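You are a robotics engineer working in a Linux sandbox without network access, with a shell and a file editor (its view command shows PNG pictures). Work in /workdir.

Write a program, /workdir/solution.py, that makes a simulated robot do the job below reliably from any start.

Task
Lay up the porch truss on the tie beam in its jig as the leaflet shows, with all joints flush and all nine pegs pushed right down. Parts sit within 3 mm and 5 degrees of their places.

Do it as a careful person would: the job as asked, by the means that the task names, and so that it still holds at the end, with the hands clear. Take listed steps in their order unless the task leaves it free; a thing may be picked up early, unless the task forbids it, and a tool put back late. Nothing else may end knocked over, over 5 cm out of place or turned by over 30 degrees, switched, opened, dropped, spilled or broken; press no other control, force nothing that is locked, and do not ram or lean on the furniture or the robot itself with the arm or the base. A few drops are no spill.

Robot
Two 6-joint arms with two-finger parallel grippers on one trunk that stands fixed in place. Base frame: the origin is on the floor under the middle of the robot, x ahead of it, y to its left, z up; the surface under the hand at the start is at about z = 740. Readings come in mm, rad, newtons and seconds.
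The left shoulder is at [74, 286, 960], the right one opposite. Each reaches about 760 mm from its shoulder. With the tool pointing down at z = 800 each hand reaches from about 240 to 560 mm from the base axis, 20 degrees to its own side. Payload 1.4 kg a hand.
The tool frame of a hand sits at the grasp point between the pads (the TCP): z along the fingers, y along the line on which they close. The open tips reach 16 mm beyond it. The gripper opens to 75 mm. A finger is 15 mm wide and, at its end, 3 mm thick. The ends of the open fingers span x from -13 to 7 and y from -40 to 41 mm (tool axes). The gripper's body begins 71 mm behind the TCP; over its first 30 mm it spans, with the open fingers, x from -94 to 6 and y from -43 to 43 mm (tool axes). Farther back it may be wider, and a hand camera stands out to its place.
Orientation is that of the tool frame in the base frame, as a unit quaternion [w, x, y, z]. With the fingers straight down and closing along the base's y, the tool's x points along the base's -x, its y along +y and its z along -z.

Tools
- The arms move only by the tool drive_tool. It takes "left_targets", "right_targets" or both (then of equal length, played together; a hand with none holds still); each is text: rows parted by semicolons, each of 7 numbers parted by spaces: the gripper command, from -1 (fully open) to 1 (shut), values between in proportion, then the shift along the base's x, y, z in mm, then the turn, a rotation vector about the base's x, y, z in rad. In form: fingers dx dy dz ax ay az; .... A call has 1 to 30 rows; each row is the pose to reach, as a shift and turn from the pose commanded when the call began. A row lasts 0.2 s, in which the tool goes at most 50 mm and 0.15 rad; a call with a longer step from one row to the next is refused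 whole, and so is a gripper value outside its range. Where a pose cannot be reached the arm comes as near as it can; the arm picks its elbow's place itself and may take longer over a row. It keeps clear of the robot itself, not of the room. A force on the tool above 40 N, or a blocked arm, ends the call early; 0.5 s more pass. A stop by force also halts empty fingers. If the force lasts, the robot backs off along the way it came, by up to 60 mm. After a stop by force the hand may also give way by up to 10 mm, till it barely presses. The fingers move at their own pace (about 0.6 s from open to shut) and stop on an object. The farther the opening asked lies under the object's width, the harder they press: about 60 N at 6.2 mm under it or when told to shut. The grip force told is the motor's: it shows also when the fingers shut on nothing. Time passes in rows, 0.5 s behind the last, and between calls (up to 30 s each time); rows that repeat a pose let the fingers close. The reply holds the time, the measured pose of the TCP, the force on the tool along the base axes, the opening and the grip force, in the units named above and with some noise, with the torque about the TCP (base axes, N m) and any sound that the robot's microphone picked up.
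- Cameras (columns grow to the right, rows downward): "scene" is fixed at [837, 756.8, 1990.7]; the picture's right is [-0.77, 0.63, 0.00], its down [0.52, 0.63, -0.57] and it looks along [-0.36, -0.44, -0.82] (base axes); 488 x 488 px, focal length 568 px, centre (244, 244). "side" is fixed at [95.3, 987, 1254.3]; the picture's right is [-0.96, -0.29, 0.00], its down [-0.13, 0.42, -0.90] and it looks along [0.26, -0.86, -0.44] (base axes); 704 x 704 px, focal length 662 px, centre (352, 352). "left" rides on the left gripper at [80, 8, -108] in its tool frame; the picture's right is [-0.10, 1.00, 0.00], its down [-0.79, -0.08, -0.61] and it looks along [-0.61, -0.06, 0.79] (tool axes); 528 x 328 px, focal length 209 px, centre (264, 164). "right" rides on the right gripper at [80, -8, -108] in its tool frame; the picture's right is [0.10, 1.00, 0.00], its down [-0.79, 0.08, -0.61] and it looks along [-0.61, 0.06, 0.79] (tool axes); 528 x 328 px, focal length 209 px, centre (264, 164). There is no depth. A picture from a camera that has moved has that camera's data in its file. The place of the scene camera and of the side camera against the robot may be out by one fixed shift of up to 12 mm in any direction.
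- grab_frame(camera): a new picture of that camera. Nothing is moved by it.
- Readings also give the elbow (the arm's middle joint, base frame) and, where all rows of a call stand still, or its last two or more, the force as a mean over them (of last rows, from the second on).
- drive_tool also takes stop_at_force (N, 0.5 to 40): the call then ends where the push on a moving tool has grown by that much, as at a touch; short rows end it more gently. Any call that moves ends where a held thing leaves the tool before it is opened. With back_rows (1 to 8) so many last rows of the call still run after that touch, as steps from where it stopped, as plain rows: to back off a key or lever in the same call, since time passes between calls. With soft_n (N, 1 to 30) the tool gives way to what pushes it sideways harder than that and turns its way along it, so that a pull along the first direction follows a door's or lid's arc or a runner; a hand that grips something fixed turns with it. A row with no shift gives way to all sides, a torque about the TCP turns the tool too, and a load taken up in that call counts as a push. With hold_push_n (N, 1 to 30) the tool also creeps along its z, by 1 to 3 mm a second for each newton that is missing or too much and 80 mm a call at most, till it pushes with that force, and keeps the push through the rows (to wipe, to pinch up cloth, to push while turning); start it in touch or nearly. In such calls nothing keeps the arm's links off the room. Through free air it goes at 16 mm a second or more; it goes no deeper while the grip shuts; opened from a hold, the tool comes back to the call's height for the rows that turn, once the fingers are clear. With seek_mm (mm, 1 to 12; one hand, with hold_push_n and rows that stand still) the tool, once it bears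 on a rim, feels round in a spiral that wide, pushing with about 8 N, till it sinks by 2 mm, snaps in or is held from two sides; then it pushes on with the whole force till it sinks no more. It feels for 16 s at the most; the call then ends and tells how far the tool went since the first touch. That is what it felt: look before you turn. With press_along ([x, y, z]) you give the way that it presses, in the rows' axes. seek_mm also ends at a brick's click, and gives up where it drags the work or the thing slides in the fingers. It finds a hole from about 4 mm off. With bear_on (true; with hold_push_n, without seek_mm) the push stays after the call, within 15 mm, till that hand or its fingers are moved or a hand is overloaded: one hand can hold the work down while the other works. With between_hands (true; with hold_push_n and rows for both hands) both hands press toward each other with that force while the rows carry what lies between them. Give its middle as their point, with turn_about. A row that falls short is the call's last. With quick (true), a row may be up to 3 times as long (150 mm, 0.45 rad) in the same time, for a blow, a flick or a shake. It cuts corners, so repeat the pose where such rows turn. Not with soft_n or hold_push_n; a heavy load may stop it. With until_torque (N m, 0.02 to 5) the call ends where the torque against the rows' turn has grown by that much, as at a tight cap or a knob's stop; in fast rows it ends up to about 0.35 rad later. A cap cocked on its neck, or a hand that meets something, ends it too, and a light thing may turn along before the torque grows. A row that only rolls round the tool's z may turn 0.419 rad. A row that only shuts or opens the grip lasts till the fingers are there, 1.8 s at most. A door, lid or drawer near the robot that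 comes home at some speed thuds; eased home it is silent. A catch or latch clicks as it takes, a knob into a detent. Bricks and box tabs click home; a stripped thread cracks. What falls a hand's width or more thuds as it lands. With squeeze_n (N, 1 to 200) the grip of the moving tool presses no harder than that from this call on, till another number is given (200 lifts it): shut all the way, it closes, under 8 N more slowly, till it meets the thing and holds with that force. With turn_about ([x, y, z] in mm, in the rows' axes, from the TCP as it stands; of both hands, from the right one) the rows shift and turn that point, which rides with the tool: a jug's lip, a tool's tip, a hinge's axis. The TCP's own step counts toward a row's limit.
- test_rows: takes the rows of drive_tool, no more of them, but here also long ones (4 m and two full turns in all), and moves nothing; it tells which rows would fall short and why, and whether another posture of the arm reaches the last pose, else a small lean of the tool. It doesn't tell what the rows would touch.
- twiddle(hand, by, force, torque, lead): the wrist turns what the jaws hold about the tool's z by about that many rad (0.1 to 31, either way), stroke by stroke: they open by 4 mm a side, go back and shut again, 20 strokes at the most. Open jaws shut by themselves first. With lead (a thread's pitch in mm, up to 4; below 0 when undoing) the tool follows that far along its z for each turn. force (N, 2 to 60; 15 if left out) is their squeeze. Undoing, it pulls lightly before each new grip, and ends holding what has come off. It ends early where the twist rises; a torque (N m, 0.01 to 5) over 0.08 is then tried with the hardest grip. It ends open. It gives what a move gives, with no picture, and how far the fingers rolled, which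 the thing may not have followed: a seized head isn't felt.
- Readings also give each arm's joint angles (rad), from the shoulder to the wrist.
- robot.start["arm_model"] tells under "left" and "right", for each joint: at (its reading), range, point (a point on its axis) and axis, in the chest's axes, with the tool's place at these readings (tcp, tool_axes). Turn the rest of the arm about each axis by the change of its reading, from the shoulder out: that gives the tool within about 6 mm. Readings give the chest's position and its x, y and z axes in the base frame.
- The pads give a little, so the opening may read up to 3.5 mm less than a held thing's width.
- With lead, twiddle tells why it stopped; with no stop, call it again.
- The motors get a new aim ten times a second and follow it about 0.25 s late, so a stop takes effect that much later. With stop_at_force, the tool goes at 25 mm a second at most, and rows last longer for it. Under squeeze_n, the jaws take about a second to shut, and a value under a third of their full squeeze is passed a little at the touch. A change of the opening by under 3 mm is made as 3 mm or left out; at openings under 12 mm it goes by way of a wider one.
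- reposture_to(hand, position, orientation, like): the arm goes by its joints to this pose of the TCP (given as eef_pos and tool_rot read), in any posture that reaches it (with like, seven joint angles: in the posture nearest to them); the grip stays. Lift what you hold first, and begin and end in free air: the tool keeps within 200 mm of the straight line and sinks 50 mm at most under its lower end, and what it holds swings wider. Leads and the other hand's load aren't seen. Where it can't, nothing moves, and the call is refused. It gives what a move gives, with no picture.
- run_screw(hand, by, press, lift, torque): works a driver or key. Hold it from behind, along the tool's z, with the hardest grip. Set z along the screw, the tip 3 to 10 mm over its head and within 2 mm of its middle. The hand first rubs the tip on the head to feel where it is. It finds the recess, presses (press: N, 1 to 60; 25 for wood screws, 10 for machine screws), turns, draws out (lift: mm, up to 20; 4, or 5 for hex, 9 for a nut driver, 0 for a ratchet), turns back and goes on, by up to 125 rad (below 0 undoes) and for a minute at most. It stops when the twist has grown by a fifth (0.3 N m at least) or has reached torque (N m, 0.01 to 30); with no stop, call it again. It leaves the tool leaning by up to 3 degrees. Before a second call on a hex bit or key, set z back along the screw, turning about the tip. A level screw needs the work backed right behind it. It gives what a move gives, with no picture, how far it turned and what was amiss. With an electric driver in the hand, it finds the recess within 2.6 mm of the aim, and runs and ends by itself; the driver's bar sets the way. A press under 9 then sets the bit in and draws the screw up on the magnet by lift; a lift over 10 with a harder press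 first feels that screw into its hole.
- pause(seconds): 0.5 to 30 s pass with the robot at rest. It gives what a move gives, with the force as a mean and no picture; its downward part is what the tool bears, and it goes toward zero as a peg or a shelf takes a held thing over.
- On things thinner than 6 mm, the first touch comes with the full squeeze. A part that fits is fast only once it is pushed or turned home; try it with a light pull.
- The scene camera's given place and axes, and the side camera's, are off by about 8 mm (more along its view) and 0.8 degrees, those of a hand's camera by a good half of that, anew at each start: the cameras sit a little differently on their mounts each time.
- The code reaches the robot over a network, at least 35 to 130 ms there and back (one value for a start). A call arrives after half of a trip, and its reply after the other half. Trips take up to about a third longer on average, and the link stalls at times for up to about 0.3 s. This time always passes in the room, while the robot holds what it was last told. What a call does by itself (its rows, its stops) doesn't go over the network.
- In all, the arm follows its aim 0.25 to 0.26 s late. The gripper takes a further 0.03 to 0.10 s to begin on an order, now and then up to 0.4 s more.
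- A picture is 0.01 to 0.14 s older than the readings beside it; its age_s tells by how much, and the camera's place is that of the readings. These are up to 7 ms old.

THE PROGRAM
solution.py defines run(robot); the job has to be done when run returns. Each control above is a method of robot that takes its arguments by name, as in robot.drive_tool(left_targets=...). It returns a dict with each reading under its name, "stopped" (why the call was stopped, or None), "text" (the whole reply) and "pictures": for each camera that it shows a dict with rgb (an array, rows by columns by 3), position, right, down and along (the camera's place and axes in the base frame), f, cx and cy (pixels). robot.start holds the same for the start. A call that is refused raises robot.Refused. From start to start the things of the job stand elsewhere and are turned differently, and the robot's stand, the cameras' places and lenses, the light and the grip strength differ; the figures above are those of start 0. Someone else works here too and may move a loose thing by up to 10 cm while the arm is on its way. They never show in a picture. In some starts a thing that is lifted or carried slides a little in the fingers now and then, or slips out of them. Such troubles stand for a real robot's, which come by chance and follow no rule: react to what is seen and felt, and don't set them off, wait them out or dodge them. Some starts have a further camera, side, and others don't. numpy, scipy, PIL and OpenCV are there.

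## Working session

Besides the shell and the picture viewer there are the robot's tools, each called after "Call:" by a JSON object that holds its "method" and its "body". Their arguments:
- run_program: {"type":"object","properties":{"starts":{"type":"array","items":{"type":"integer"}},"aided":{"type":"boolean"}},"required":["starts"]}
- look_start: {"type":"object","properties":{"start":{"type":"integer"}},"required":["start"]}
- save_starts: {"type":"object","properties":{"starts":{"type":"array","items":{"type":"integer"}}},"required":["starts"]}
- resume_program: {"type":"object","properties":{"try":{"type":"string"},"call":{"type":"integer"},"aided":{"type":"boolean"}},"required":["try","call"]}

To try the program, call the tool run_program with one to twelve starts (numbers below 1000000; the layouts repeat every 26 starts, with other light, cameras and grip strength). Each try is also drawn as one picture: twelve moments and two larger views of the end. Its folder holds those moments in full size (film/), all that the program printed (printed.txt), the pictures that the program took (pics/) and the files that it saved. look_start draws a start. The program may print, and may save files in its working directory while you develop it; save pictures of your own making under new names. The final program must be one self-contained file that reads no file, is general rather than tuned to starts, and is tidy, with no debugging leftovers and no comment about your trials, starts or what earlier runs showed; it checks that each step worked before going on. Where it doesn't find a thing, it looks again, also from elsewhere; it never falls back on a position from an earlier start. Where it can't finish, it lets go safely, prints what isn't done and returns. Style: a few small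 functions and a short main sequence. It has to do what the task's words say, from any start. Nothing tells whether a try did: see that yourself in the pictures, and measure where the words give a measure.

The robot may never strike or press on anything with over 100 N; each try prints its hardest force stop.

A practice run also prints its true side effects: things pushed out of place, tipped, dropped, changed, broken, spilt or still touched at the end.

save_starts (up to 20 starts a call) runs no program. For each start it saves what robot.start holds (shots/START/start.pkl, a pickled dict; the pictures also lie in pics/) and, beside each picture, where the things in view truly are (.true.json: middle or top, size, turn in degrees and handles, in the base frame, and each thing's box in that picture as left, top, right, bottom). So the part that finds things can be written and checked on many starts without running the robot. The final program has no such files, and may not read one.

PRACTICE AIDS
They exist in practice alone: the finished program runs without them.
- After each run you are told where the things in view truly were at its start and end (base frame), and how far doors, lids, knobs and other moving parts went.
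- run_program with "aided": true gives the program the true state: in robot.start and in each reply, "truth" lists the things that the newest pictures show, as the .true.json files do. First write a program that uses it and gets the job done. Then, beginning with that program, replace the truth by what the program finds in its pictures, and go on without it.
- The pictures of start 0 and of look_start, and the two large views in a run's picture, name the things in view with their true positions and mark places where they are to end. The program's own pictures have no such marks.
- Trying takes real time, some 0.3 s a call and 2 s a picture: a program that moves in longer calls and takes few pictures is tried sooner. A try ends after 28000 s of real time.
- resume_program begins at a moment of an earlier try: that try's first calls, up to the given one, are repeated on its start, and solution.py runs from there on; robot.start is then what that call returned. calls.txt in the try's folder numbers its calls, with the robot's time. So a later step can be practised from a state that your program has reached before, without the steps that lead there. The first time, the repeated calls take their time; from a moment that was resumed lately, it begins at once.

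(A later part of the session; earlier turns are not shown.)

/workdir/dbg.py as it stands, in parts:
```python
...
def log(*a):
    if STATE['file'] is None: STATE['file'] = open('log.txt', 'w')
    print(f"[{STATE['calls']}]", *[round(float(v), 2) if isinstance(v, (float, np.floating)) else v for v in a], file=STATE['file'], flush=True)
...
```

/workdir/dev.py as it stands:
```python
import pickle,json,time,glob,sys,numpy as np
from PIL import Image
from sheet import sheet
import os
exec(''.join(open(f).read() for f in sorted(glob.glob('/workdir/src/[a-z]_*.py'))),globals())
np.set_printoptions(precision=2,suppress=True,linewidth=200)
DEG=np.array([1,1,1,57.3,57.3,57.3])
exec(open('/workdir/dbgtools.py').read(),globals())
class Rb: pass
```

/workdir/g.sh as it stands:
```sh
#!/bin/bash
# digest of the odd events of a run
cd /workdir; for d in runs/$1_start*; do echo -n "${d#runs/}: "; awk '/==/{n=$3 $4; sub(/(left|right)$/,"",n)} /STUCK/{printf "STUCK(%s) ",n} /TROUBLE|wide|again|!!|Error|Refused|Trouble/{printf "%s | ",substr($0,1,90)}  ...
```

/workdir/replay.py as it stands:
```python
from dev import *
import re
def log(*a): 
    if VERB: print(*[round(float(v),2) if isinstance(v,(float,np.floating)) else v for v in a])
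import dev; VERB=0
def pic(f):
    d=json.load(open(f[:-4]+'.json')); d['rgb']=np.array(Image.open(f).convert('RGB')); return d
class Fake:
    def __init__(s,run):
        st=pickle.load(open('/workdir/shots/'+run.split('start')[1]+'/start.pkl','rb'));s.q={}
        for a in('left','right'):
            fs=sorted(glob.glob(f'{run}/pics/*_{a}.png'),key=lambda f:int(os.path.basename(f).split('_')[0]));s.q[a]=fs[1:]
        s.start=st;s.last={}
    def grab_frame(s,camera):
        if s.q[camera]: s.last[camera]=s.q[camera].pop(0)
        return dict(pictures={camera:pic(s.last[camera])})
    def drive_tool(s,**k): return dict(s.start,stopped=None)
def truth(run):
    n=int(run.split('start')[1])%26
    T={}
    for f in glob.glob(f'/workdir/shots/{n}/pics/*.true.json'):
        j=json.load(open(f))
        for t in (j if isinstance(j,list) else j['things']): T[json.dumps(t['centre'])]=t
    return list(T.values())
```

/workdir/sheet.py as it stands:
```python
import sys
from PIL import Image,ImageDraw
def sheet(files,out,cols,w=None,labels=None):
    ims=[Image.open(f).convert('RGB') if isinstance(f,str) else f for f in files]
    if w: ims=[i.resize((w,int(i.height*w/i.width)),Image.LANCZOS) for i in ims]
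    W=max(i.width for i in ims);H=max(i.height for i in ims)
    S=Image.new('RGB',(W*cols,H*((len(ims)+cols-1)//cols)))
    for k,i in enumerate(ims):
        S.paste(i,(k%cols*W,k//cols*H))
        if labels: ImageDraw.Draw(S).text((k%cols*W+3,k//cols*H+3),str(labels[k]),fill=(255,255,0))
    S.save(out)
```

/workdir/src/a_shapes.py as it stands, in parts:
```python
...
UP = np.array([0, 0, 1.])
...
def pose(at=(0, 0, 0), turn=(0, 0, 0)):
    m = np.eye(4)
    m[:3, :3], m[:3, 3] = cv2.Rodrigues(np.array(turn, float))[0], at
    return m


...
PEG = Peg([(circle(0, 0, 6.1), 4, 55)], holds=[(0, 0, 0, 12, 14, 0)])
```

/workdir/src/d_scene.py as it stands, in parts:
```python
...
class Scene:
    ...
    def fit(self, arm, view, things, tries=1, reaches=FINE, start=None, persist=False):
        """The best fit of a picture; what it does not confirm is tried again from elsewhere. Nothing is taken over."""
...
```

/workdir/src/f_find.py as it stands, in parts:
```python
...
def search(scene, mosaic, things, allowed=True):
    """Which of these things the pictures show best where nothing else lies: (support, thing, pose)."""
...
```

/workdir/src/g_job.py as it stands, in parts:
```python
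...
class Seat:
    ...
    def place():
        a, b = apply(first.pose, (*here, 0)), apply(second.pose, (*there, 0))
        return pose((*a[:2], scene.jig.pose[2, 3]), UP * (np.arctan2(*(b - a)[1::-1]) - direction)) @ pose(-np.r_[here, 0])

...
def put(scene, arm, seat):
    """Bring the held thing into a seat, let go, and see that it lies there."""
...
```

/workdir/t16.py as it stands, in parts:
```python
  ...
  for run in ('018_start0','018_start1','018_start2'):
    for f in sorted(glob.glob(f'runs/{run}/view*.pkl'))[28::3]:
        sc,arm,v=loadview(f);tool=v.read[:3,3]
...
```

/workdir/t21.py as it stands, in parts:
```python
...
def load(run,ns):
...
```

Call:
{"method": "run_program", "body": {"starts": [52,53,54,56,58,64,65,67,69,71,72,73]}}

```text
start 52: the program ran to its end; ended at 843 s after 503 calls; force stops 0; side effects: none; picture: runs/024_start52/film.png
truly, at the start (base frame, mm): wide king post middle [384.0, 485.0, 755.0], turned 13.0 degrees; long rafter middle [419.0, 242.0, 755.0], turned 135.0 degrees; long rafter middle [416.0, -165.0, 755.0], turned -135.0 degrees; red strut middle [249.0, -359.0, 755.0], turned 2.0 degrees; red strut middle [274.0, -534.0, 755.0], turned 18.0 degrees; dovetailed cleat middle [434.0, 322.0, 755.0], turned -106.0 degrees; dovetailed cleat middle [524.0, 271.0, 755.0], turned -56.0 degrees; short peg middle [476.0, -278.0, 775.0], turned -109.0 degrees; short peg middle [465.0, -312.0, 775.0], turned -109.0 degrees; short peg middle [453.0, -346.0, 775.0], turned -109.0 degrees; short peg middle [510.0, -289.0, 775.0], turned -109.0 degrees; short peg middle [499.0, -324.0, 775.0], turned -109.0 degrees; short peg middle [487.0, -358.0, 775.0], turned -109.0 degrees; short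 peg middle [544.0, -301.0, 775.0], turned -109.0 degrees; short peg middle [533.0, -335.0, 775.0], turned -109.0 degrees; short peg middle [521.0, -369.0, 775.0], turned -109.0 degrees
truly, at the end (base frame, mm): wide king post middle [353.0, 40.0, 764.0], turned 0.0 degrees; long rafter middle [338.0, 167.0, 764.0], turned 135.0 degrees; long rafter middle [338.0, -87.0, 764.0], turned -135.0 degrees; red strut middle [333.0, 86.0, 764.0], turned 45.0 degrees; red strut middle [333.0, -6.0, 764.0], turned -45.0 degrees; dovetailed cleat middle [348.0, 194.0, 764.0], turned -47.0 degrees; dovetailed cleat middle [347.0, -115.0, 764.0], turned -137.0 degrees; short peg middle [451.0, 26.0, 777.0], turned 118.0 degrees; short peg middle [376.0, -49.0, 776.0], turned -62.0 degrees; short peg middle [235.0, -190.0, 777.0], turned -107.0 degrees; short peg middle [451.0, 54.0, 777.0], turned -63.0 degrees; short peg middle [234.0, 40.0, 777.0], turned -110.0 degrees; short peg middle [301.0, 26.0, 776.0], turned -153.0 degrees; short peg middle [235.0, 270.0, 777.0], turned 6.0 degrees; short peg middle [376.0, 129.0, 776.0], turned -63.0 degrees; short peg middle [300.0, 54.0, 777.0], turned 139.0 degrees
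ALL DONE

start 53: the program ran to its end; ended at 719 s after 454 calls; force stops 0; side effects: none; picture: runs/024_start53/film.png
truly, at the start (base frame, mm): wide king post middle [416.0, 464.0, 755.0], turned -30.0 degrees; long rafter middle [466.0, 144.0, 755.0], turned 135.0 degrees; long rafter middle [466.0, -265.0, 755.0], turned -135.0 degrees; red strut middle [322.0, -472.0, 755.0], turned 15.0 degrees; red strut middle [288.0, -570.0, 755.0], turned -171.0 degrees; dovetailed cleat middle [434.0, 254.0, 755.0], turned -59.0 degrees; dovetailed cleat middle [565.0, 238.0, 755.0], turned -122.0 degrees; short peg middle [524.0, -360.0, 775.0], turned -84.0 degrees; short peg middle [528.0, -396.0, 775.0], turned -84.0 degrees; short peg middle [531.0, -432.0, 775.0], turned -84.0 degrees; short peg middle [560.0, -357.0, 775.0], turned -84.0 degrees; short peg middle [563.0, -393.0, 775.0], turned -84.0 degrees; short peg middle [567.0, -428.0, 775.0], turned -84.0 degrees; short peg middle [596.0, -353.0, 775.0], turned -84.0 degrees; short peg middle [599.0, -389.0, 775.0], turned -84.0 degrees; short peg middle [603.0, -425.0, 775.0], turned -84.0 degrees
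truly, at the end (base frame, mm): wide king post middle [404.0, -60.0, 764.0], turned 0.0 degrees; long rafter middle [388.0, 67.0, 764.0], turned 135.0 degrees; long rafter middle [388.0, -187.0, 764.0], turned -135.0 degrees; red strut middle [383.0, -14.0, 764.0], turned 45.0 degrees; red strut middle [383.0, -107.0, 764.0], turned -45.0 degrees; dovetailed cleat middle [397.0, 94.0, 764.0], turned -45.0 degrees; dovetailed cleat middle [397.0, -215.0, 764.0], turned -135.0 degrees; short peg middle [286.0, -291.0, 777.0], turned -175.0 degrees; short peg middle [426.0, -149.0, 777.0], turned 51.0 degrees; short peg middle [351.0, -74.0, 777.0], turned -129.0 degrees; short peg middle [501.0, -75.0, 776.0], turned -85.0 degrees; short peg middle [285.0, -61.0, 777.0], turned 6.0 degrees; short peg middle [501.0, -46.0, 777.0], turned -38.0 degrees; short peg middle [351.0, -46.0, 776.0], turned -128.0 degrees; short peg middle [426.0, 29.0, 776.0], turned -15.0 degrees; short peg middle [285.0, 170.0, 776.0], turned -13.0 degrees
ALL DONE

start 54: the program ran to its end; ended at 812 s after 490 calls; force stops 0; side effects: none; picture: runs/024_start54/film.png
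truly, at the start (base frame, mm): wide king post middle [353.0, 278.0, 755.0], turned 8.0 degrees; long rafter middle [423.0, 21.0, 755.0], turned 133.0 degrees; long rafter middle [416.0, -365.0, 755.0], turned -135.0 degrees; red strut middle [426.0, -631.0, 755.0], turned -109.0 degrees; red strut middle [287.0, -631.0, 755.0], turned 105.0 degrees; dovetailed cleat middle [447.0, 183.0, 755.0], turned -96.0 degrees; dovetailed cleat middle [463.0, 112.0, 755.0], turned -88.0 degrees; short peg middle [516.0, -474.0, 775.0], turned -96.0 degrees; short peg middle [513.0, -509.0, 775.0], turned -96.0 degrees; short peg middle [509.0, -545.0, 775.0], turned -96.0 degrees; short peg middle [552.0, -477.0, 775.0], turned -96.0 degrees; short peg middle [548.0, -513.0, 775.0], turned -96.0 degrees; short peg middle [545.0, -549.0, 775.0], turned -96.0 degrees; short peg middle [588.0, -481.0, 775.0], turned -96.0 degrees; short peg middle [584.0, -517.0, 775.0], turned -96.0 degrees; short peg middle [580.0, -553.0, 775.0], turned -96.0 degrees
truly, at the end (base frame, mm): wide king post middle [353.0, -160.0, 764.0], turned 0.0 degrees; long rafter middle [337.0, -33.0, 764.0], turned 135.0 degrees; long rafter middle [337.0, -287.0, 764.0], turned -135.0 degrees; red strut middle [333.0, -114.0, 764.0], turned 45.0 degrees; red strut middle [332.0, -206.0, 764.0], turned -45.0 degrees; dovetailed cleat middle [347.0, -6.0, 764.0], turned -47.0 degrees; dovetailed cleat middle [347.0, -315.0, 764.0], turned -134.0 degrees; short peg middle [234.0, -390.0, 777.0], turned -51.0 degrees; short peg middle [375.0, -249.0, 777.0], turned -4.0 degrees; short peg middle [450.0, -174.0, 777.0], turned -27.0 degrees; short peg middle [300.0, -174.0, 777.0], turned -141.0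 degrees; short peg middle [235.0, -160.0, 777.0], turned 171.0 degrees; short peg middle [300.0, -146.0, 777.0], turned 15.0 degrees; short peg middle [450.0, -146.0, 777.0], turned -96.0 degrees; short peg middle [376.0, -71.0, 776.0], turned 39.0 degrees; short peg middle [234.0, 70.0, 776.0], turned 62.0 degrees
ALL DONE

start 56: the program ran to its end; ended at 803 s after 484 calls; force stops 0; side effects: none; picture: runs/024_start56/film.png
truly, at the start (base frame, mm): wide king post middle [414.0, 294.0, 755.0], turned -1.0 degrees; long rafter middle [516.0, 94.0, 755.0], turned 135.0 degrees; long rafter middle [526.0, -300.0, 755.0], turned -137.0 degrees; red strut middle [355.0, -652.0, 755.0], turned 56.0 degrees; red strut middle [519.0, -581.0, 755.0], turned 176.0 degrees; dovetailed cleat middle [586.0, 199.0, 755.0], turned -120.0 degrees; dovetailed cleat middle [468.0, 385.0, 755.0], turned 63.0 degrees; short peg middle [528.0, -434.0, 775.0], turned -77.0 degrees; short peg middle [536.0, -469.0, 775.0], turned -77.0 degrees; short peg middle [544.0, -505.0, 775.0], turned -77.0 degrees; short peg middle [563.0, -426.0, 775.0], turned -77.0 degrees; short peg middle [571.0, -461.0, 775.0], turned -77.0 degrees; short peg middle [579.0, -497.0, 775.0], turned -77.0 degrees; short peg middle [599.0, -418.0, 775.0], turned -77.0 degrees; short peg middle [607.0, -453.0, 775.0], turned -77.0 degrees; short peg middle [615.0, -489.0, 775.0], turned -77.0 degrees
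truly, at the end (base frame, mm): wide king post middle [453.0, -110.0, 764.0], turned 0.0 degrees; long rafter middle [438.0, 17.0, 764.0], turned 135.0 degrees; long rafter middle [438.0, -237.0, 764.0], turned -135.0 degrees; red strut middle [433.0, -63.0, 764.0], turned 45.0 degrees; red strut middle [432.0, -156.0, 764.0], turned -45.0 degrees; dovetailed cleat middle [447.0, -265.0, 764.0], turned -136.0 degrees; dovetailed cleat middle [447.0, 43.0, 764.0], turned -45.0 degrees; short peg middle [335.0, -340.0, 777.0], turned 19.0 degrees; short peg middle [476.0, -199.0, 777.0], turned 127.0 degrees; short peg middle [400.0, -124.0, 776.0], turned 10.0 degrees; short peg middle [551.0, -124.0, 777.0], turned -78.0 degrees; short peg middle [335.0, -110.0, 777.0], turned -32.0 degrees; short peg middle [400.0, -96.0, 777.0], turned 13.0 degrees; short peg middle [551.0, -96.0, 776.0], turned -32.0 degrees; short peg middle [476.0, -21.0, 777.0], turned -30.0 degrees; short peg middle [335.0, 120.0, 776.0], turned 17.0 degrees
ALL DONE

start 58: the program ran to its end; ended at 787 s after 488 calls; force stops 0; side effects: none; picture: runs/024_start58/film.png
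truly, at the start (base frame, mm): wide king post middle [456.0, 434.0, 755.0], turned 2.0 degrees; long rafter middle [436.0, 154.0, 755.0], turned 140.0 degrees; long rafter middle [431.0, -268.0, 755.0], turned -139.0 degrees; red strut middle [230.0, -461.0, 755.0], turned -11.0 degrees; red strut middle [378.0, -571.0, 755.0], turned 5.0 degrees; dovetailed cleat middle [432.0, 353.0, 755.0], turned 171.0 degrees; dovetailed cleat middle [474.0, 227.0, 755.0], turned -82.0 degrees; short peg middle [424.0, -406.0, 775.0], turned -115.0 degrees; short peg middle [409.0, -439.0, 775.0], turned -115.0 degrees; short peg middle [394.0, -471.0, 775.0], turned -115.0 degrees; short peg middle [456.0, -421.0, 775.0], turned -115.0 degrees; short peg middle [441.0, -454.0, 775.0], turned -115.0 degrees; short peg middle [426.0, -487.0, 775.0], turned -115.0 degrees; short peg middle [489.0, -436.0, 775.0], turned -115.0 degrees; short peg middle [474.0, -469.0, 775.0], turned -115.0 degrees; short peg middle [459.0, -502.0, 775.0], turned -115.0 degrees
truly, at the end (base frame, mm): wide king post middle [354.0, -60.0, 764.0], turned 0.0 degrees; long rafter middle [337.0, 67.0, 764.0], turned 135.0 degrees; long rafter middle [337.0, -188.0, 764.0], turned -135.0 degrees; red strut middle [332.0, -14.0, 764.0], turned 45.0 degrees; red strut middle [332.0, -106.0, 764.0], turned -45.0 degrees; dovetailed cleat middle [346.0, 94.0, 764.0], turned -45.0 degrees; dovetailed cleat middle [347.0, -215.0, 764.0], turned -134.0 degrees; short peg middle [301.0, -74.0, 776.0], turned -158.0 degrees; short peg middle [375.0, -149.0, 776.0], turned -24.0 degrees; short peg middle [235.0, -291.0, 777.0], turned -47.0 degrees; short peg middle [300.0, -46.0, 777.0], turned -24.0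 degrees; short peg middle [235.0, -60.0, 777.0], turned 178.0 degrees; short peg middle [450.0, -74.0, 776.0], turned -92.0 degrees; short peg middle [234.0, 170.0, 776.0], turned -1.0 degrees; short peg middle [375.0, 30.0, 777.0], turned -91.0 degrees; short peg middle [451.0, -46.0, 777.0], turned -69.0 degrees
ALL DONE

start 64: the program ran to its end; ended at 779 s after 465 calls; force stops 0; side effects: none; picture: runs/024_start64/film.png
truly, at the start (base frame, mm): wide king post middle [415.0, 366.0, 755.0], turned 1.0 degrees; long rafter middle [446.0, 119.0, 755.0], turned 126.0 degrees; long rafter middle [421.0, -258.0, 755.0], turned -133.0 degrees; red strut middle [222.0, -507.0, 755.0], turned -11.0 degrees; red strut middle [487.0, -569.0, 755.0], turned 88.0 degrees; dovetailed cleat middle [244.0, 484.0, 755.0], turned 93.0 degrees; dovetailed cleat middle [472.0, 270.0, 755.0], turned -71.0 degrees; short peg middle [414.0, -362.0, 775.0], turned -63.0 degrees; short peg middle [431.0, -394.0, 775.0], turned -63.0 degrees; short peg middle [447.0, -426.0, 775.0], turned -63.0 degrees; short peg middle [446.0, -346.0, 775.0], turned -63.0 degrees; short peg middle [463.0, -378.0, 775.0], turned -63.0 degrees; short peg middle [479.0, -410.0, 775.0], turned -63.0 degrees; short peg middle [479.0, -329.0, 775.0], turned -63.0 degrees; short peg middle [495.0, -361.0, 775.0], turned -63.0 degrees; short peg middle [511.0, -394.0, 775.0], turned -63.0 degrees
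truly, at the end (base frame, mm): wide king post middle [354.0, -60.0, 764.0], turned 0.0 degrees; long rafter middle [338.0, 67.0, 764.0], turned 135.0 degrees; long rafter middle [337.0, -187.0, 764.0], turned -135.0 degrees; red strut middle [333.0, -13.0, 764.0], turned 45.0 degrees; red strut middle [332.0, -106.0, 764.0], turned -45.0 degrees; dovetailed cleat middle [348.0, 94.0, 764.0], turned -46.0 degrees; dovetailed cleat middle [347.0, -215.0, 764.0], turned -135.0 degrees; short peg middle [234.0, -290.0, 776.0], turned 6.0 degrees; short peg middle [375.0, -149.0, 776.0], turned 49.0 degrees; short peg middle [301.0, -74.0, 776.0], turned -64.0 degrees; short peg middle [450.0, -74.0, 776.0], turned -132.0 degrees; short peg middle [235.0, -60.0, 777.0], turned 4.0 degrees; short peg middle [301.0, -46.0, 776.0], turned -85.0 degrees; short peg middle [451.0, -46.0, 776.0], turned 71.0 degrees; short peg middle [376.0, 30.0, 777.0], turned -153.0 degrees; short peg middle [235.0, 170.0, 777.0], turned 49.0 degrees
ALL DONE

start 65: the program ran to its end; ended at 750 s after 459 calls; force stops 0; side effects: none; picture: runs/024_start65/film.png
truly, at the start (base frame, mm): wide king post middle [373.0, 335.0, 755.0], turned 6.0 degrees; long rafter middle [421.0, 110.0, 755.0], turned 136.0 degrees; long rafter middle [416.0, -315.0, 755.0], turned -135.0 degrees; red strut middle [329.0, -533.0, 755.0], turned 17.0 degrees; red strut middle [432.0, -624.0, 755.0], turned -170.0 degrees; dovetailed cleat middle [422.0, 204.0, 755.0], turned -84.0 degrees; dovetailed cleat middle [522.0, 103.0, 755.0], turned -67.0 degrees; short peg middle [579.0, -368.0, 775.0], turned -126.0 degrees; short peg middle [558.0, -397.0, 775.0], turned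 -126.0 degrees; short peg middle [537.0, -426.0, 775.0], turned -126.0 degrees; short peg middle [609.0, -389.0, 775.0], turned -126.0 degrees; short peg middle [587.0, -418.0, 775.0], turned -126.0 degrees; short peg middle [566.0, -447.0, 775.0], turned -126.0 degrees; short peg middle [638.0, -410.0, 775.0], turned -126.0 degrees; short peg middle [617.0, -439.0, 775.0], turned -126.0 degrees; short peg middle [595.0, -468.0, 775.0], turned -126.0 degrees
truly, at the end (base frame, mm): wide king post middle [354.0, -110.0, 764.0], turned 0.0 degrees; long rafter middle [338.0, 17.0, 764.0], turned 135.0 degrees; long rafter middle [338.0, -238.0, 764.0], turned -135.0 degrees; red strut middle [333.0, -64.0, 764.0], turned 45.0 degrees; red strut middle [333.0, -157.0, 764.0], turned -45.0 degrees; dovetailed cleat middle [347.0, 44.0, 764.0], turned -44.0 degrees; dovetailed cleat middle [347.0, -265.0, 764.0], turned -136.0 degrees; short peg middle [451.0, -125.0, 776.0], turned -133.0 degrees; short peg middle [376.0, -200.0, 777.0], turned 163.0 degrees; short peg middle [235.0, -341.0, 776.0], turned -128.0 degrees; short peg middle [451.0, -96.0, 777.0], turned -149.0 degrees; short peg middle [235.0, -110.0, 777.0], turned -34.0 degrees; short peg middle [301.0, -124.0, 777.0], turned -37.0 degrees; short peg middle [234.0, 120.0, 777.0], turned 33.0 degrees; short peg middle [376.0, -21.0, 776.0], turned -126.0 degrees; short peg middle [301.0, -96.0, 777.0], turned -60.0 degrees
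ALL DONE

start 67: the program ran to its end; ended at 794 s after 471 calls; force stops 0; side effects: none; picture: runs/024_start67/film.png
truly, at the start (base frame, mm): wide king post middle [375.0, 278.0, 755.0], turned -8.0 degrees; long rafter middle [412.0, 53.0, 755.0], turned 132.0 degrees; long rafter middle [416.0, -365.0, 755.0], turned -135.0 degrees; red strut middle [234.0, -576.0, 755.0], turned -1.0 degrees; red strut middle [264.0, -674.0, 755.0], turned 29.0 degrees; dovetailed cleat middle [411.0, 172.0, 755.0], turned -104.0 degrees; dovetailed cleat middle [521.0, 118.0, 755.0], turned -113.0 degrees; short peg middle [428.0, -505.0, 775.0], turned -57.0 degrees; short peg middle [447.0, -535.0, 775.0], turned -57.0 degrees; short peg middle [467.0, -566.0, 775.0], turned -57.0 degrees; short peg middle [458.0, -486.0, 775.0], turned -57.0 degrees; short peg middle [478.0, -516.0, 775.0], turned -57.0 degrees; short peg middle [497.0, -546.0, 775.0], turned -57.0 degrees; short peg middle [488.0, -466.0, 775.0], turned -57.0 degrees; short peg middle [508.0, -496.0, 775.0], turned -57.0 degrees; short peg middle [527.0, -526.0, 775.0], turned -57.0 degrees
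truly, at the end (base frame, mm): wide king post middle [354.0, -160.0, 764.0], turned 0.0 degrees; long rafter middle [338.0, -33.0, 764.0], turned 135.0 degrees; long rafter middle [338.0, -287.0, 764.0], turned -135.0 degrees; red strut middle [333.0, -113.0, 764.0], turned 45.0 degrees; red strut middle [333.0, -207.0, 764.0], turned -45.0 degrees; dovetailed cleat middle [347.0, -6.0, 764.0], turned -44.0 degrees; dovetailed cleat middle [348.0, -314.0, 764.0], turned -134.0 degrees; short peg middle [236.0, -391.0, 777.0], turned 10.0 degrees; short peg middle [451.0, -174.0, 777.0], turned -103.0 degrees; short peg middle [451.0, -146.0, 777.0], turned -170.0 degrees; short peg middle [376.0, -249.0, 777.0], turned -124.0 degrees; short peg middle [235.0, -160.0, 777.0], turned -34.0 degrees; short peg middle [376.0, -70.0, 777.0], turned 10.0 degrees; short peg middle [301.0, -174.0, 776.0], turned -148.0 degrees; short peg middle [301.0, -146.0, 776.0], turned -80.0 degrees; short peg middle [235.0, 70.0, 777.0], turned 56.0 degrees
ALL DONE

start 69: the program ran to its end; ended at 725 s after 446 calls; force stops 0; side effects: none; picture: runs/024_start69/film.png
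truly, at the start (base frame, mm): wide king post middle [351.0, 382.0, 755.0], turned 6.0 degrees; long rafter middle [416.0, 145.0, 755.0], turned 135.0 degrees; long rafter middle [416.0, -265.0, 755.0], turned -135.0 degrees; red strut middle [238.0, -505.0, 755.0], turned 0.0 degrees; red strut middle [448.0, -597.0, 755.0], turned 26.0 degrees; dovetailed cleat middle [504.0, 272.0, 755.0], turned -91.0 degrees; dovetailed cleat middle [454.0, 212.0, 755.0], turned -93.0 degrees; short peg middle [462.0, -346.0, 775.0], turned -93.0 degrees; short peg middle [459.0, -382.0, 775.0], turned -93.0 degrees; short peg middle [457.0, -418.0, 775.0], turned -93.0 degrees; short peg middle [498.0, -349.0, 775.0], turned -93.0 degrees; short peg middle [495.0, -385.0, 775.0], turned -93.0 degrees; short peg middle [493.0, -420.0, 775.0], turned -93.0 degrees; short peg middle [533.0, -351.0, 775.0], turned -93.0 degrees; short peg middle [531.0, -387.0, 775.0], turned -93.0 degrees; short peg middle [529.0, -423.0, 775.0], turned -93.0 degrees
truly, at the end (base frame, mm): wide king post middle [354.0, -59.0, 764.0], turned 0.0 degrees; long rafter middle [338.0, 68.0, 764.0], turned 135.0 degrees; long rafter middle [338.0, -186.0, 764.0], turned -135.0 degrees; red strut middle [333.0, -13.0, 764.0], turned 45.0 degrees; red strut middle [333.0, -105.0, 764.0], turned -45.0 degrees; dovetailed cleat middle [347.0, 95.0, 764.0], turned -45.0 degrees; dovetailed cleat middle [347.0, -213.0, 764.0], turned -135.0 degrees; short peg middle [235.0, -290.0, 777.0], turned -165.0 degrees; short peg middle [376.0, -148.0, 777.0], turned -96.0 degrees; short peg middle [301.0, -73.0, 777.0], turned -118.0 degrees; short peg middle [451.0, -73.0, 777.0], turned 127.0 degrees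; short peg middle [235.0, -60.0, 777.0], turned -96.0 degrees; short peg middle [451.0, -45.0, 777.0], turned -23.0 degrees; short peg middle [302.0, -45.0, 776.0], turned -139.0 degrees; short peg middle [376.0, 30.0, 776.0], turned -71.0 degrees; short peg middle [235.0, 171.0, 777.0], turned 14.0 degrees
ALL DONE

start 71: the program ran to its end; ended at 726 s after 458 calls; force stops 0; side effects: none; picture: runs/024_start71/film.png
truly, at the start (base frame, mm): wide king post middle [443.0, 428.0, 755.0], turned 17.0 degrees; long rafter middle [477.0, 145.0, 755.0], turned 131.0 degrees; long rafter middle [474.0, -254.0, 755.0], turned -135.0 degrees; red strut middle [308.0, -500.0, 755.0], turned -5.0 degrees; red strut middle [344.0, -576.0, 755.0], turned -2.0 degrees; dovetailed cleat middle [514.0, 272.0, 755.0], turned -120.0 degrees; dovetailed cleat middle [435.0, 295.0, 755.0], turned -111.0 degrees; short peg middle [447.0, -410.0, 775.0], turned -96.0 degrees; short peg middle [442.0, -446.0, 775.0], turned -96.0 degrees; short peg middle [438.0, -482.0, 775.0], turned -96.0 degrees; short peg middle [482.0, -414.0, 775.0], turned -96.0 degrees; short peg middle [478.0, -450.0, 775.0], turned -96.0 degrees; short peg middle [474.0, -486.0, 775.0], turned -96.0 degrees; short peg middle [518.0, -418.0, 775.0], turned -96.0 degrees; short peg middle [514.0, -454.0, 775.0], turned -96.0 degrees; short peg middle [510.0, -490.0, 775.0], turned -96.0 degrees
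truly, at the end (base frame, mm): wide king post middle [404.0, -60.0, 764.0], turned 0.0 degrees; long rafter middle [388.0, 67.0, 764.0], turned 135.0 degrees; long rafter middle [388.0, -187.0, 764.0], turned -135.0 degrees; red strut middle [383.0, -13.0, 764.0], turned 45.0 degrees; red strut middle [382.0, -106.0, 764.0], turned -45.0 degrees; dovetailed cleat middle [397.0, -214.0, 764.0], turned -135.0 degrees; dovetailed cleat middle [397.0, 94.0, 764.0], turned -45.0 degrees; short peg middle [285.0, -290.0, 776.0], turned -28.0 degrees; short peg middle [426.0, -149.0, 777.0], turned -167.0 degrees; short peg middle [501.0, -74.0, 777.0], turned -99.0 degrees; short peg middle [351.0, -74.0, 776.0], turned 175.0 degrees; short peg middle [285.0, -60.0, 776.0], turned 151.0 degrees; short peg middle [501.0, -45.0, 776.0], turned -30.0 degrees; short peg middle [351.0, -45.0, 777.0], turned -76.0 degrees; short peg middle [426.0, 30.0, 777.0], turned -52.0 degrees; short peg middle [285.0, 170.0, 777.0], turned -29.0 degrees
ALL DONE

start 72: the program ran to its end; ended at 812 s after 476 calls; force stops 0; side effects: none; picture: runs/024_start72/film.png
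truly, at the start (base frame, mm): wide king post middle [388.0, 406.0, 755.0], turned 169.0 degrees; long rafter middle [485.0, 125.0, 755.0], turned 134.0 degrees; long rafter middle [488.0, -239.0, 755.0], turned -131.0 degrees; red strut middle [343.0, -515.0, 755.0], turned -6.0 degrees; red strut middle [392.0, -578.0, 755.0], turned -176.0 degrees; dovetailed cleat middle [407.0, 303.0, 755.0], turned -112.0 degrees; dovetailed cleat middle [528.0, 186.0, 755.0], turned -64.0 degrees; short peg middle [501.0, -355.0, 775.0], turned -76.0 degrees; short peg middle [510.0, -390.0, 775.0], turned -76.0 degrees; short peg middle [518.0, -425.0, 775.0], turned -76.0 degrees; short peg middle [536.0, -347.0, 775.0], turned -76.0 degrees; short peg middle [545.0, -382.0, 775.0], turned -76.0 degrees; short peg middle [553.0, -417.0, 775.0], turned -76.0 degrees; short peg middle [571.0, -338.0, 775.0], turned -76.0 degrees; short peg middle [580.0, -373.0, 775.0], turned -76.0 degrees; short peg middle [588.0, -408.0, 775.0], turned -76.0 degrees
truly, at the end (base frame, mm): wide king post middle [404.0, -61.0, 764.0], turned 0.0 degrees; long rafter middle [388.0, 67.0, 764.0], turned 135.0 degrees; long rafter middle [388.0, -188.0, 764.0], turned -135.0 degrees; red strut middle [383.0, -14.0, 764.0], turned 45.0 degrees; red strut middle [383.0, -107.0, 764.0], turned -45.0 degrees; dovetailed cleat middle [398.0, 94.0, 764.0], turned -46.0 degrees; dovetailed cleat middle [397.0, -215.0, 764.0], turned -135.0 degrees; short peg middle [284.0, -291.0, 777.0], turned -76.0 degrees; short peg middle [426.0, -150.0, 777.0], turned 16.0 degrees; short peg middle [500.0, -75.0, 776.0], turned -76.0 degrees; short peg middle [351.0, -75.0, 776.0], turned -76.0 degrees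; short peg middle [285.0, -60.0, 777.0], turned 15.0 degrees; short peg middle [501.0, -46.0, 777.0], turned -31.0 degrees; short peg middle [351.0, -46.0, 777.0], turned 15.0 degrees; short peg middle [426.0, 28.0, 777.0], turned 15.0 degrees; short peg middle [285.0, 170.0, 777.0], turned -9.0 degrees
ALL DONE

start 73: the program ran to its end; ended at 843 s after 473 calls; force stops 0; side effects: none; picture: runs/024_start73/film.png
truly, at the start (base frame, mm): wide king post middle [542.0, 429.0, 755.0], turned 10.0 degrees; long rafter middle [481.0, 132.0, 755.0], turned 131.0 degrees; long rafter middle [466.0, -265.0, 755.0], turned -135.0 degrees; red strut middle [381.0, -526.0, 755.0], turned -84.0 degrees; red strut middle [262.0, -581.0, 755.0], turned 33.0 degrees; dovetailed cleat middle [407.0, 326.0, 755.0], turned -107.0 degrees; dovetailed cleat middle [529.0, 271.0, 755.0], turned -88.0 degrees; short peg middle [495.0, -360.0, 775.0], turned -119.0 degrees; short peg middle [478.0, -392.0, 775.0], turned -119.0 degrees; short peg middle [460.0, -423.0, 775.0], turned -119.0 degrees; short peg middle [527.0, -378.0, 775.0], turned -119.0 degrees; short peg middle [509.0, -409.0, 775.0], turned -119.0 degrees; short peg middle [492.0, -441.0, 775.0], turned -119.0 degrees; short peg middle [558.0, -396.0, 775.0], turned -119.0 degrees; short peg middle [541.0, -427.0, 775.0], turned -119.0 degrees; short peg middle [523.0, -458.0, 775.0], turned -119.0 degrees
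truly, at the end (base frame, mm): wide king post middle [404.0, -60.0, 764.0], turned 0.0 degrees; long rafter middle [388.0, 67.0, 764.0], turned 135.0 degrees; long rafter middle [387.0, -188.0, 764.0], turned -135.0 degrees; red strut middle [383.0, -14.0, 764.0], turned 45.0 degrees; red strut middle [383.0, -107.0, 764.0], turned -46.0 degrees; dovetailed cleat middle [398.0, 94.0, 764.0], turned -46.0 degrees; dovetailed cleat middle [397.0, -215.0, 764.0], turned -135.0 degrees; short peg middle [351.0, -74.0, 777.0], turned -33.0 degrees; short peg middle [425.0, -150.0, 777.0], turned -79.0 degrees; short peg middle [284.0, -291.0, 777.0], turned -128.0 degrees; short peg middle [351.0, -46.0, 776.0], turned 124.0 degrees; short peg middle [285.0, -60.0, 777.0], turned -33.0 degrees; short peg middle [500.0, -75.0, 776.0], turned -121.0 degrees; short peg middle [285.0, 170.0, 776.0], turned -52.0 degrees; short peg middle [426.0, 29.0, 776.0], turned -81.0 degrees; short peg middle [501.0, -46.0, 776.0], turned -100.0 degrees
ALL DONE
```

```bash
cd /workdir && cp -r src old/src_024 && ./g.sh 024; df -h . | tail -1; du -sh runs
```

```text
024_start52: [350]   wide look None | [452]   wide look None | [454]   wide look None | DONE
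024_start53: DONE
024_start54: [334]   wide look None | [398]   wide look None | [400]   wide look None | DONE
024_start56: [63]   wide look None | [63] TROUBLE the king post is not where it was [75.0, 75.0] | [467]   wide look None | DONE
024_start58: [333]   wide look None | DONE
024_start64: [65]   wide look None | [65] TROUBLE the king post is not where it was [75.0, 75.0] | [140]   wide look None | [306]   wide look None | [308]   wide look None | [310]   wide look None | [327]   wide look None | [329]   wide look None | [393]   wide look None | DONE
024_start65: [100]   wide look None | [102]   wide look None | [104]   wide look None | DONE
024_start67: [315]   wide look None | DONE
024_start69: [292]   wide look None | DONE
024_start71: DONE
024_start72: [74]   wide look None | [205]   wide look None | DONE
024_start73: [113]   wide look None | [142]   wide look None | [315]   wide look None | [317]   wide look None | [346]   wide look None | [378]   wide look None | [380]   wide look None | [382]   wide look None | DONE
/dev/vda        252G  7.1G   75G   9% /
5.0G	runs
```

```bash
cd /workdir && cat > sl.py <<'E'
import sys, glob, re, numpy as np
for d in sorted(glob.glob(f'runs/{sys.argv[1]}_start*')):
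    out = []
    for l in open(d + '/log.txt'):
        if '==' in l: name = ' '.join(l.split()[2:4])
        if 'slid [' in l:
            v = np.array(re.search(r'slid \[(.*)\]', l).group(1).split(), float)
            if abs(v[:3]).max() > 2.5 or abs(v[3:]).max() > 2.5: out.append(f'{l.split()[0]}{name} {v.round(1).tolist()} s={l.split(" s ")[1].split()[0]}')
    print(d[5:], *out, sep='\n    ')
E
python sl.py 024; python sl.py 023 | grep -v leftrafter; sed -n '/^\[9[0-9]\]/p;/^\[10[0-9]\]/p' runs/024_start65/log.txt | grep -v want | cut -c1-140
```

```text
024_start52
024_start53
024_start54
024_start56
024_start58
024_start64
024_start65
024_start67
024_start69
024_start71
    [160]left strut [-0.3, 0.0, 1.4, 0.0, -3.4, 0.0] s=0.81
024_start72
    [78]king post [-0.5, -0.1, 13.3, 0.2, 0.1, -0.0] s=0.79
    [209]right strut [0.3, -0.1, 9.1, 0.5, 2.4, 0.4] s=0.59
024_start73
023_start35
023_start48
023_start49
    [183]left strut [-0.6, 0.1, 1.2, -0.1, -4.5, -0.1] s=0.81
023_start60
    [115]left rafter [-0.9, -0.0, -1.6, 0.2, 3.2, -0.2] s=0.78
    [130]left rafter [-1.2, 0.0, -2.2, 0.2, 6.5, -0.1] s=0.71
    [145]left rafter [-1.7, -0.0, -2.6, 0.3, 9.9, -0.1] s=0.75
    [160]left rafter [-2.0, 0.0, -3.0, 0.3, 12.5, -0.1] s=0.8
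    [194]left rafter [-0.6, 0.0, -0.6, 0.1, 2.9, -0.1] s=0.86
[90] SITS True 0.69 [ 0.17 -0.23  0.64  0.03  0.18  0.2 ]
[90] CHECKPOINT 1 381
[90] == left rafter left 38 0 0 True [ 237.67 -110.18  748.99] 0.1
[96]   off [ 0.19  1.35  0.07 -0.18 -0.26 -0.22] s 0.66
[97] closed 37.4
[100]   wide look None
[102]   wide look None
[104]   wide look None
[104]   off [ 0.63 -0.41  1.23  0.67 -0.01  0.56] s 0.53 slid [-0.19 -0.01 -0.2  -0.25  0.15 -0.33]
```

```bash
cd /workdir && awk '/== king/{p=1} /CHECKPOINT 1 /{p=0} /== right strut/{p=1} /CHECKPOINT 5/{p=0} p' runs/024_start72/log.txt | cut -c1-130; ls runs/024_start72 | grep -v view | head -30; sed -n 68,80p runs/024_start72/calls.txt | cut -c1-220; sed -n 1,25p runs/021_start35/log.txt | tail -8 | cut -c1-150; sed -n 26,40p runs/021_start35/log.txt | cut -c1-150
```

```text
[64] == king post left 54 0 0 False [ 366.   -115.    749.07] 3.0
[70]   off [ 0.99  1.16  0.42  0.38 -0.24 -0.15] s 0.82
[71] closed 53.7
[74]   wide look None
[78]   off [-0.46  0.78 -2.09  0.03  0.16 -0.17] s 0.79 slid [-0.54 -0.07 13.28  0.23  0.1  -0.02]
[79]    want   0.0   0.0  -2.0   0.0   0.0   0.0 | read  -0.4   0.0  -0.2  -0.1   0.1  -0.1 | F  -1.3   0.7   2.2
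[82] SITS True 0.82 [ 0.18  0.39  0.26  0.19  0.02 -0.2 ]
[82] == king post right 54 0 0 True [291.57 -60.78 748.99] 0.0
[91]   off [-0.87 -0.79  0.16  0.04  0.01  0.15] s 0.89
[92] closed 53.7
[99]   off [ 1.65  0.04  0.25 -0.17  0.13 -0.43] s 0.79 slid [-0.1   0.07 -0.36 -0.05 -0.02  0.09]
[100]    want  -8.0  -4.0  26.0  -6.9  -6.3   0.4 | read  -8.8  -3.9  25.4  -7.0  -6.1   0.2 | F   3.8   3.2   0.0
[101]    want  -8.0   6.5  26.0  -6.9  -6.3   0.4 | read  -7.6   1.3  25.6  -7.5  -6.4   0.9 | F  -3.8  -5.4  -2.1
[102]    want  -8.0   3.7  19.0  -1.7  -6.3   0.1 | read  -9.6   0.7  17.4  -3.0  -5.9  -0.1 | F   1.9   1.2  -3.4
[103]    want  -6.0   0.0  15.0  -0.0  -6.3  -0.0 | read  -7.9   0.2  13.5  -0.4  -6.1  -0.5 | F   3.1   1.6  -3.9
[104]    want   7.0   0.0  14.5  -0.0  -6.3  -0.0 | read   2.2  -0.3  15.1  -0.5  -5.6  -0.4 | F  -6.9  -3.5  -0.9
[105]    want   4.0  -0.0   9.0  -0.0  -3.4  -0.0 | read   2.0  -0.3   9.1  -0.5  -3.4  -0.5 | F  -6.3  -4.1  -2.7
[106]    want   0.0  -0.0  -3.0   0.0   0.0   0.0 | read  -0.1  -0.3  -0.8  -0.4  -0.2  -0.5 | F  -5.7  -3.1   5.0
[109] SITS True 0.75 [-0.05 -0.13  0.28 -0.05  0.06 -0.46]
[193] == right strut right 30 0.15 0 True [292.16 -61.18 749.03] 2.06
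[200]   off [-0.85 -0.4  -0.25  0.18  0.1  -0.1 ] s 0.93
[201] closed 29.1
[205]   wide look None
[209]   off [ 0.2  -0.01  0.39 -0.26 -0.2   0.32] s 0.59 slid [ 0.32 -0.1   9.14  0.49  2.41  0.4 ]
[210]    want  -9.0  -2.4  32.9 -11.4   9.7  -1.0 | read  -9.3  -1.7  34.6 -11.1   9.9  -0.6 | F  -1.2  -0.3   3.7
[211]    want  -9.0   9.6  32.9 -11.4   9.7  -1.0 | read  -9.6   1.1  34.0 -12.9   9.9  -1.1 | F   5.4   4.2  -1.9
[212]    want  -9.0   3.8  24.0  -2.3   6.3  -0.1 | read  -9.1   0.6  24.3  -3.0   6.3  -0.2 | F  -3.3  -1.0   0.0
[213]    want  -6.0  -0.0  22.0   0.0   5.2  -0.0 | read  -6.6  -0.5  22.3  -0.2   5.2   0.2 | F  -3.7  -2.0   1.4
[214]    want   4.0  -0.0  21.0   0.0   4.6  -0.0 | read   2.7  -0.8  20.0   0.2   4.8   0.5 | F   2.9   0.2  -0.4
[215]    want   5.0  -0.0  15.5   0.0   1.1  -0.0 | read   2.9   0.6  16.1   0.2   1.9   0.0 | F  -3.7  -1.7   0.8
[216]    want   3.0  -0.0   8.0   0.0   0.0   0.0 | read   2.3   0.2   9.4   0.1   0.2   0.1 | F  -0.5  -0.3   1.0
[217]    want   0.0  -0.0  -3.0   0.0   0.0   0.0 | read   0.7   0.4   0.9   0.1  -0.0   0.1 | F   1.6   1.3  11.1
[220] SITS True 0.88 [-0.44 -0.56  0.2   0.03  0.26  0.36]
calls.txt
ck_0.pkl
ck_1.pkl
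ck_10.pkl
ck_11.pkl
ck_12.pkl
ck_13.pkl
ck_14.pkl
ck_15.pkl
ck_16.pkl
ck_2.pkl
ck_3.pkl
ck_4.pkl
ck_5.pkl
ck_6.pkl
ck_7.pkl
ck_8.pkl
ck_9.pkl
film
film.png
log.txt
pics
printed.txt
solution.py
68 160.5 s grab_frame
69 162.1 s drive_tool
70 162.2 s grab_frame
71 164.3 s drive_tool
72 166.3 s drive_tool
73 171.2 s drive_tool
74 171.3 s grab_frame
75 175.7 s drive_tool
76 175.9 s grab_frame
77 177.2 s drive_tool
78 177.4 s grab_frame
79 178.8 s drive_tool
80 180.5 s drive_tool
[59] found cleat 0.77
[59] CHECKPOINT 0 203
[59] == king post left 54 0 0 True [229.21 -63.69 748.95]
[62]   wide look None
[62] TROUBLE the king post is not where it was 75.0
[66] hint king post 0.83
[66] found king post 0.83
[66] == king post left 54 0 0 True [229.19 -63.71 748.95]
[72]   off [-0.2   0.23 -0.83  0.11  0.21 -0.25] s 0.86
[73] closed 53.7
[77]   wide look None
[81]   off [-0.92  2.23 -4.9   0.17  0.8  -0.37] s 0.92 slid [  0.97   0.07   1.5    0.02 -15.57  -0.02]
[82]    want  -8.0  -4.0  26.0  -6.9  -6.3   0.4 | read  -8.0  -3.6  27.0  -7.2  -6.0   0.2 | F   3.0  -3.5  -2.3
[83]    want  -8.0   6.5  26.0  -6.9  -6.3   0.4 | read  -8.2   1.0  26.1  -7.7  -6.0   1.0 | F   6.1  -7.3  -3.2
[84]    want  -8.0   3.7  19.0  -1.7  -6.3   0.1 | read  -6.8   0.4  20.1  -3.0  -6.3   0.2 | F  -6.2   6.9  -2.3
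[85]    want  -6.0   0.0  15.0   0.0  -6.3  -0.0 | read  -5.1  -0.1  16.1  -0.8  -6.2  -0.2 | F  -7.8   9.4  -1.6
[86]    want   7.0  -0.0  14.5   0.0  -6.3  -0.0 | read   4.8   0.5  16.8  -0.3  -6.0  -0.4 | F  -7.9   7.7  -1.5
[87]    want   4.0   0.0   9.0   0.0  -3.4  -0.0 | read   1.3   0.4  10.9  -0.3  -3.5  -0.3 | F  -2.8   1.5  -0.4
[88] !! None time_s: 195.9 left_eef_pos: [358.0, -71.1, 786.6] left_tool_rot: [-0.09, 0.035, 0.995, -0.014] left_ft_force: [-3.6, 3.7, -0.9] left_torq
[88]    want   0.0   0.0  -3.0   0.0   0.0   0.0 | read   1.0  -1.7   4.7  -1.4  -2.5  -0.6 | F  -3.6   3.7  -0.9
[88] STUCK
[90] !! None time_s: 199.2 left_eef_pos: [357.0, -68.8, 849.8] left_tool_rot: [-0.065, 0.037, 0.997, -0.024] left_ft_force: [5.7, -4.2, -3.8] left_tor
[90] run:1206 experiment:1212 build:1132 lay:1108 work_in:1067 travel:762 follow:495 send:485 call:1155 call:68 _answer:54 Refused('row 1 steps farthe
```

```bash
cd /workdir && cat t21.py; for d in runs/024_start*; do echo -n "$d "; awk '/==/{n=$3} /SITS/{if(n=="peg")printf "%s ", $4} END{print ""}' $d/log.txt; done; cat t22.py | head -50; cat x5.py
```

```text
from dev import *
import dev
def load(run,ns):
    rb=Rb();rb.start=pickle.load(open('/workdir/shots/0/start.pkl','rb'));sc=new_scene(rb);vs=[]
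    sc.spread[:34,:34]*=1e-3; sc.leaflet=pose((900,0,740))
    for n in ns:
        im,free,f,c,cam,pl=pickle.load(open(f'{run}/view{n:03d}.pkl','rb'))
        v=View.__new__(View);v.image=im.astype('f')**1.5/16;v.free,v.focal,v.centre,v.camera=free,f,c,cam
        v.arm=sc.arms[0 if cam[1,3]>0 else 1]; v.read=cam@inv(v.arm.mount); vs.append(v)
        for i,m,ok in pl:
            if sc.things[i] is not sc.probe: sc.put(sc.things[i],m,lying(.3,.002))
    return sc,vs
if __name__=='__main__':
    sc,vs=load('runs/021_start60',[32,33]); c=np.array([535,180]); thing=sc.cleats[1] if sc.cleats[1].pose is None else sc.cleats[0]
    m=Mosaic(vs,770,c-50,c+50); ims=[]
    for place in m.places(CLEAT,Relief(sc).under(m.grid,4)<751):
        place=raised(place,740); sup=[sc.check([v],CLEAT,place,rough(thing)) for v in vs]
        print(apply(place,CLEAT.middle), np.degrees(heading(place)).round(), [(round(s,2),round(f.score),apply(f.places[sc.probe],CLEAT.middle)[:2],np.degrees(heading(f.places[sc.probe])).round()) for s,f in sup])
    a=abs(m.field[...,0]+1j*m.field[...,1]); Image.fromarray((a/a.max()*255).astype('u1')).resize((400,400)).save('v/a.png')
runs/024_start52 0.75 0.81 0.65 0.69 0.77 0.84 0.59 0.59 0.88 0.68 
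runs/024_start53 0.91 0.79 0.84 0.87 0.57 0.7 0.82 0.69 0.78 
runs/024_start54 0.78 0.68 0.76 0.71 None 0.74 0.78 0.61 0.64 
runs/024_start56 0.73 0.83 0.81 0.73 0.84 0.75 0.8 0.81 0.79 
runs/024_start58 0.9 None 0.61 0.85 0.71 0.75 0.68 0.82 0.71 
runs/024_start64 0.75 None None 0.74 None None 0.58 0.74 0.61 
runs/024_start65 0.72 0.83 0.67 0.81 0.57 0.85 0.81 0.67 0.73 
runs/024_start67 0.74 None 0.79 0.82 0.65 0.79 0.74 0.76 0.73 
runs/024_start69 0.85 0.57 0.62 0.8 0.78 0.69 0.67 0.78 0.69 
runs/024_start71 0.78 0.63 0.76 0.82 0.66 0.87 0.83 0.82 0.68 
runs/024_start72 0.8 0.56 0.68 0.75 0.75 0.8 0.79 0.84 0.74 
runs/024_start73 0.67 None 0.68 0.68 None 0.67 0.65 0.74 0.65 
import replay,dev; from replay import *
dev.travel=lambda *a:None
_s=Scene.study
def st(self,arm,view,*a,**k):
    out=_s(self,arm,view,*a,**k); L.append(f"{arm.name[0]}{norm(step_to(arm.true(view.read)@arm.mount,view.camera)[:3]):.0f}/{np.degrees(norm(arm.play[3:])):.1f}/{self.last.support.get(self.jig,0):.1f}".replace('0.','.')); return out
if os.environ.get('V'): Scene.study=st
for run in sys.argv[1:]:
    t0=time.time();rb=Fake(run); sc=new_scene(rb); L=[]
    dev.log=lambda *a:L.append(' '.join(f'{v:.2f}' if isinstance(v,float) else str(v)[:7] for v in a))
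    try: survey(sc)
    except Trouble as e: print('TROUBLE',e)
    print(run,int(time.time()-t0),'s',' '.join(L))
    print(sc.arms[0].faults/FAULT_DOUBT)
def experiment(robot):
    scene = restore(robot, '/workdir/runs/018_start0/ck_7.pkl')
    build(scene); log('ALL DONE'); print('ALL DONE')
```

```bash
cd /workdir && cat dev.py | head -20; cat > t27.py <<'E'
from t21 import *
import glob
for run in sys.argv[1:]:
    n = len(glob.glob(run + '/view*.pkl')); pos, neg = [], []
    for k in range(n - 70, n):
        sc, (v,) = load(run, [k])
        if any(t.pose is None for t in [sc.post] + sc.rafters + sc.struts): continue
        held = [p for p in sc.pegs if p.pose is not None and p.pose[2, 3] > 752]
        if held: continue
        for h in sc.holes:
            pl = h.place()
            if norm(pl[:3, 3] + UP * 50 - v.camera[:3, 3]) > 230: continue
            there = [p for p in sc.pegs if p.pose is not None and norm(p.pose[:3, 3] - pl[:3, 3]) < 4]
            for p in there: p.pose = None
            sc.probe.shape = PEG; sc.put(sc.probe, pl, (1, 1, 1, .01, .01, .01))
            f = sc.fit(v.arm, v, [sc.probe], 3); sc.probe.pose = None
            if f.count.get(sc.probe, 0) > 25: (pos if there else neg).append(f.support[sc.probe])
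            for p in there: p.pose = pl
    print(run, len(pos), np.percentile(pos, [0, 5, 10, 25, 50]), len(neg), np.percentile(neg, [50, 75, 90, 95, 100]))
E
python t27.py runs/024_start64 runs/024_start73 runs/024_start52 runs/024_start54 runs/024_start69 runs/024_start65
```

```text
import pickle,json,time,glob,sys,numpy as np
from PIL import Image
from sheet import sheet
import os
exec(''.join(open(f).read() for f in sorted(glob.glob('/workdir/src/[a-z]_*.py'))),globals())
np.set_printoptions(precision=2,suppress=True,linewidth=200)
DEG=np.array([1,1,1,57.3,57.3,57.3])
exec(open('/workdir/dbgtools.py').read(),globals())
class Rb: pass
runs/024_start64 16 [0.28 0.3  0.36 0.47 0.57] 23 [0.24 0.29 0.47 0.63 0.68]
runs/024_start73 19 [0.42 0.43 0.45 0.51 0.63] 17 [0.24 0.3  0.46 0.51 0.56]
runs/024_start52 23 [0.56 0.59 0.59 0.66 0.75] 13 [0.24 0.3  0.33 0.35 0.38]
runs/024_start54 18 [0.49 0.49 0.5  0.56 0.63] 14 [0.2  0.21 0.29 0.31 0.31]
runs/024_start69 19 [0.47 0.52 0.56 0.64 0.71] 15 [0.26 0.31 0.32 0.43 0.67]
runs/024_start65 15 [0.52 0.56 0.58 0.62 0.73] 12 [0.19 0.27 0.32 0.34 0.38]
```

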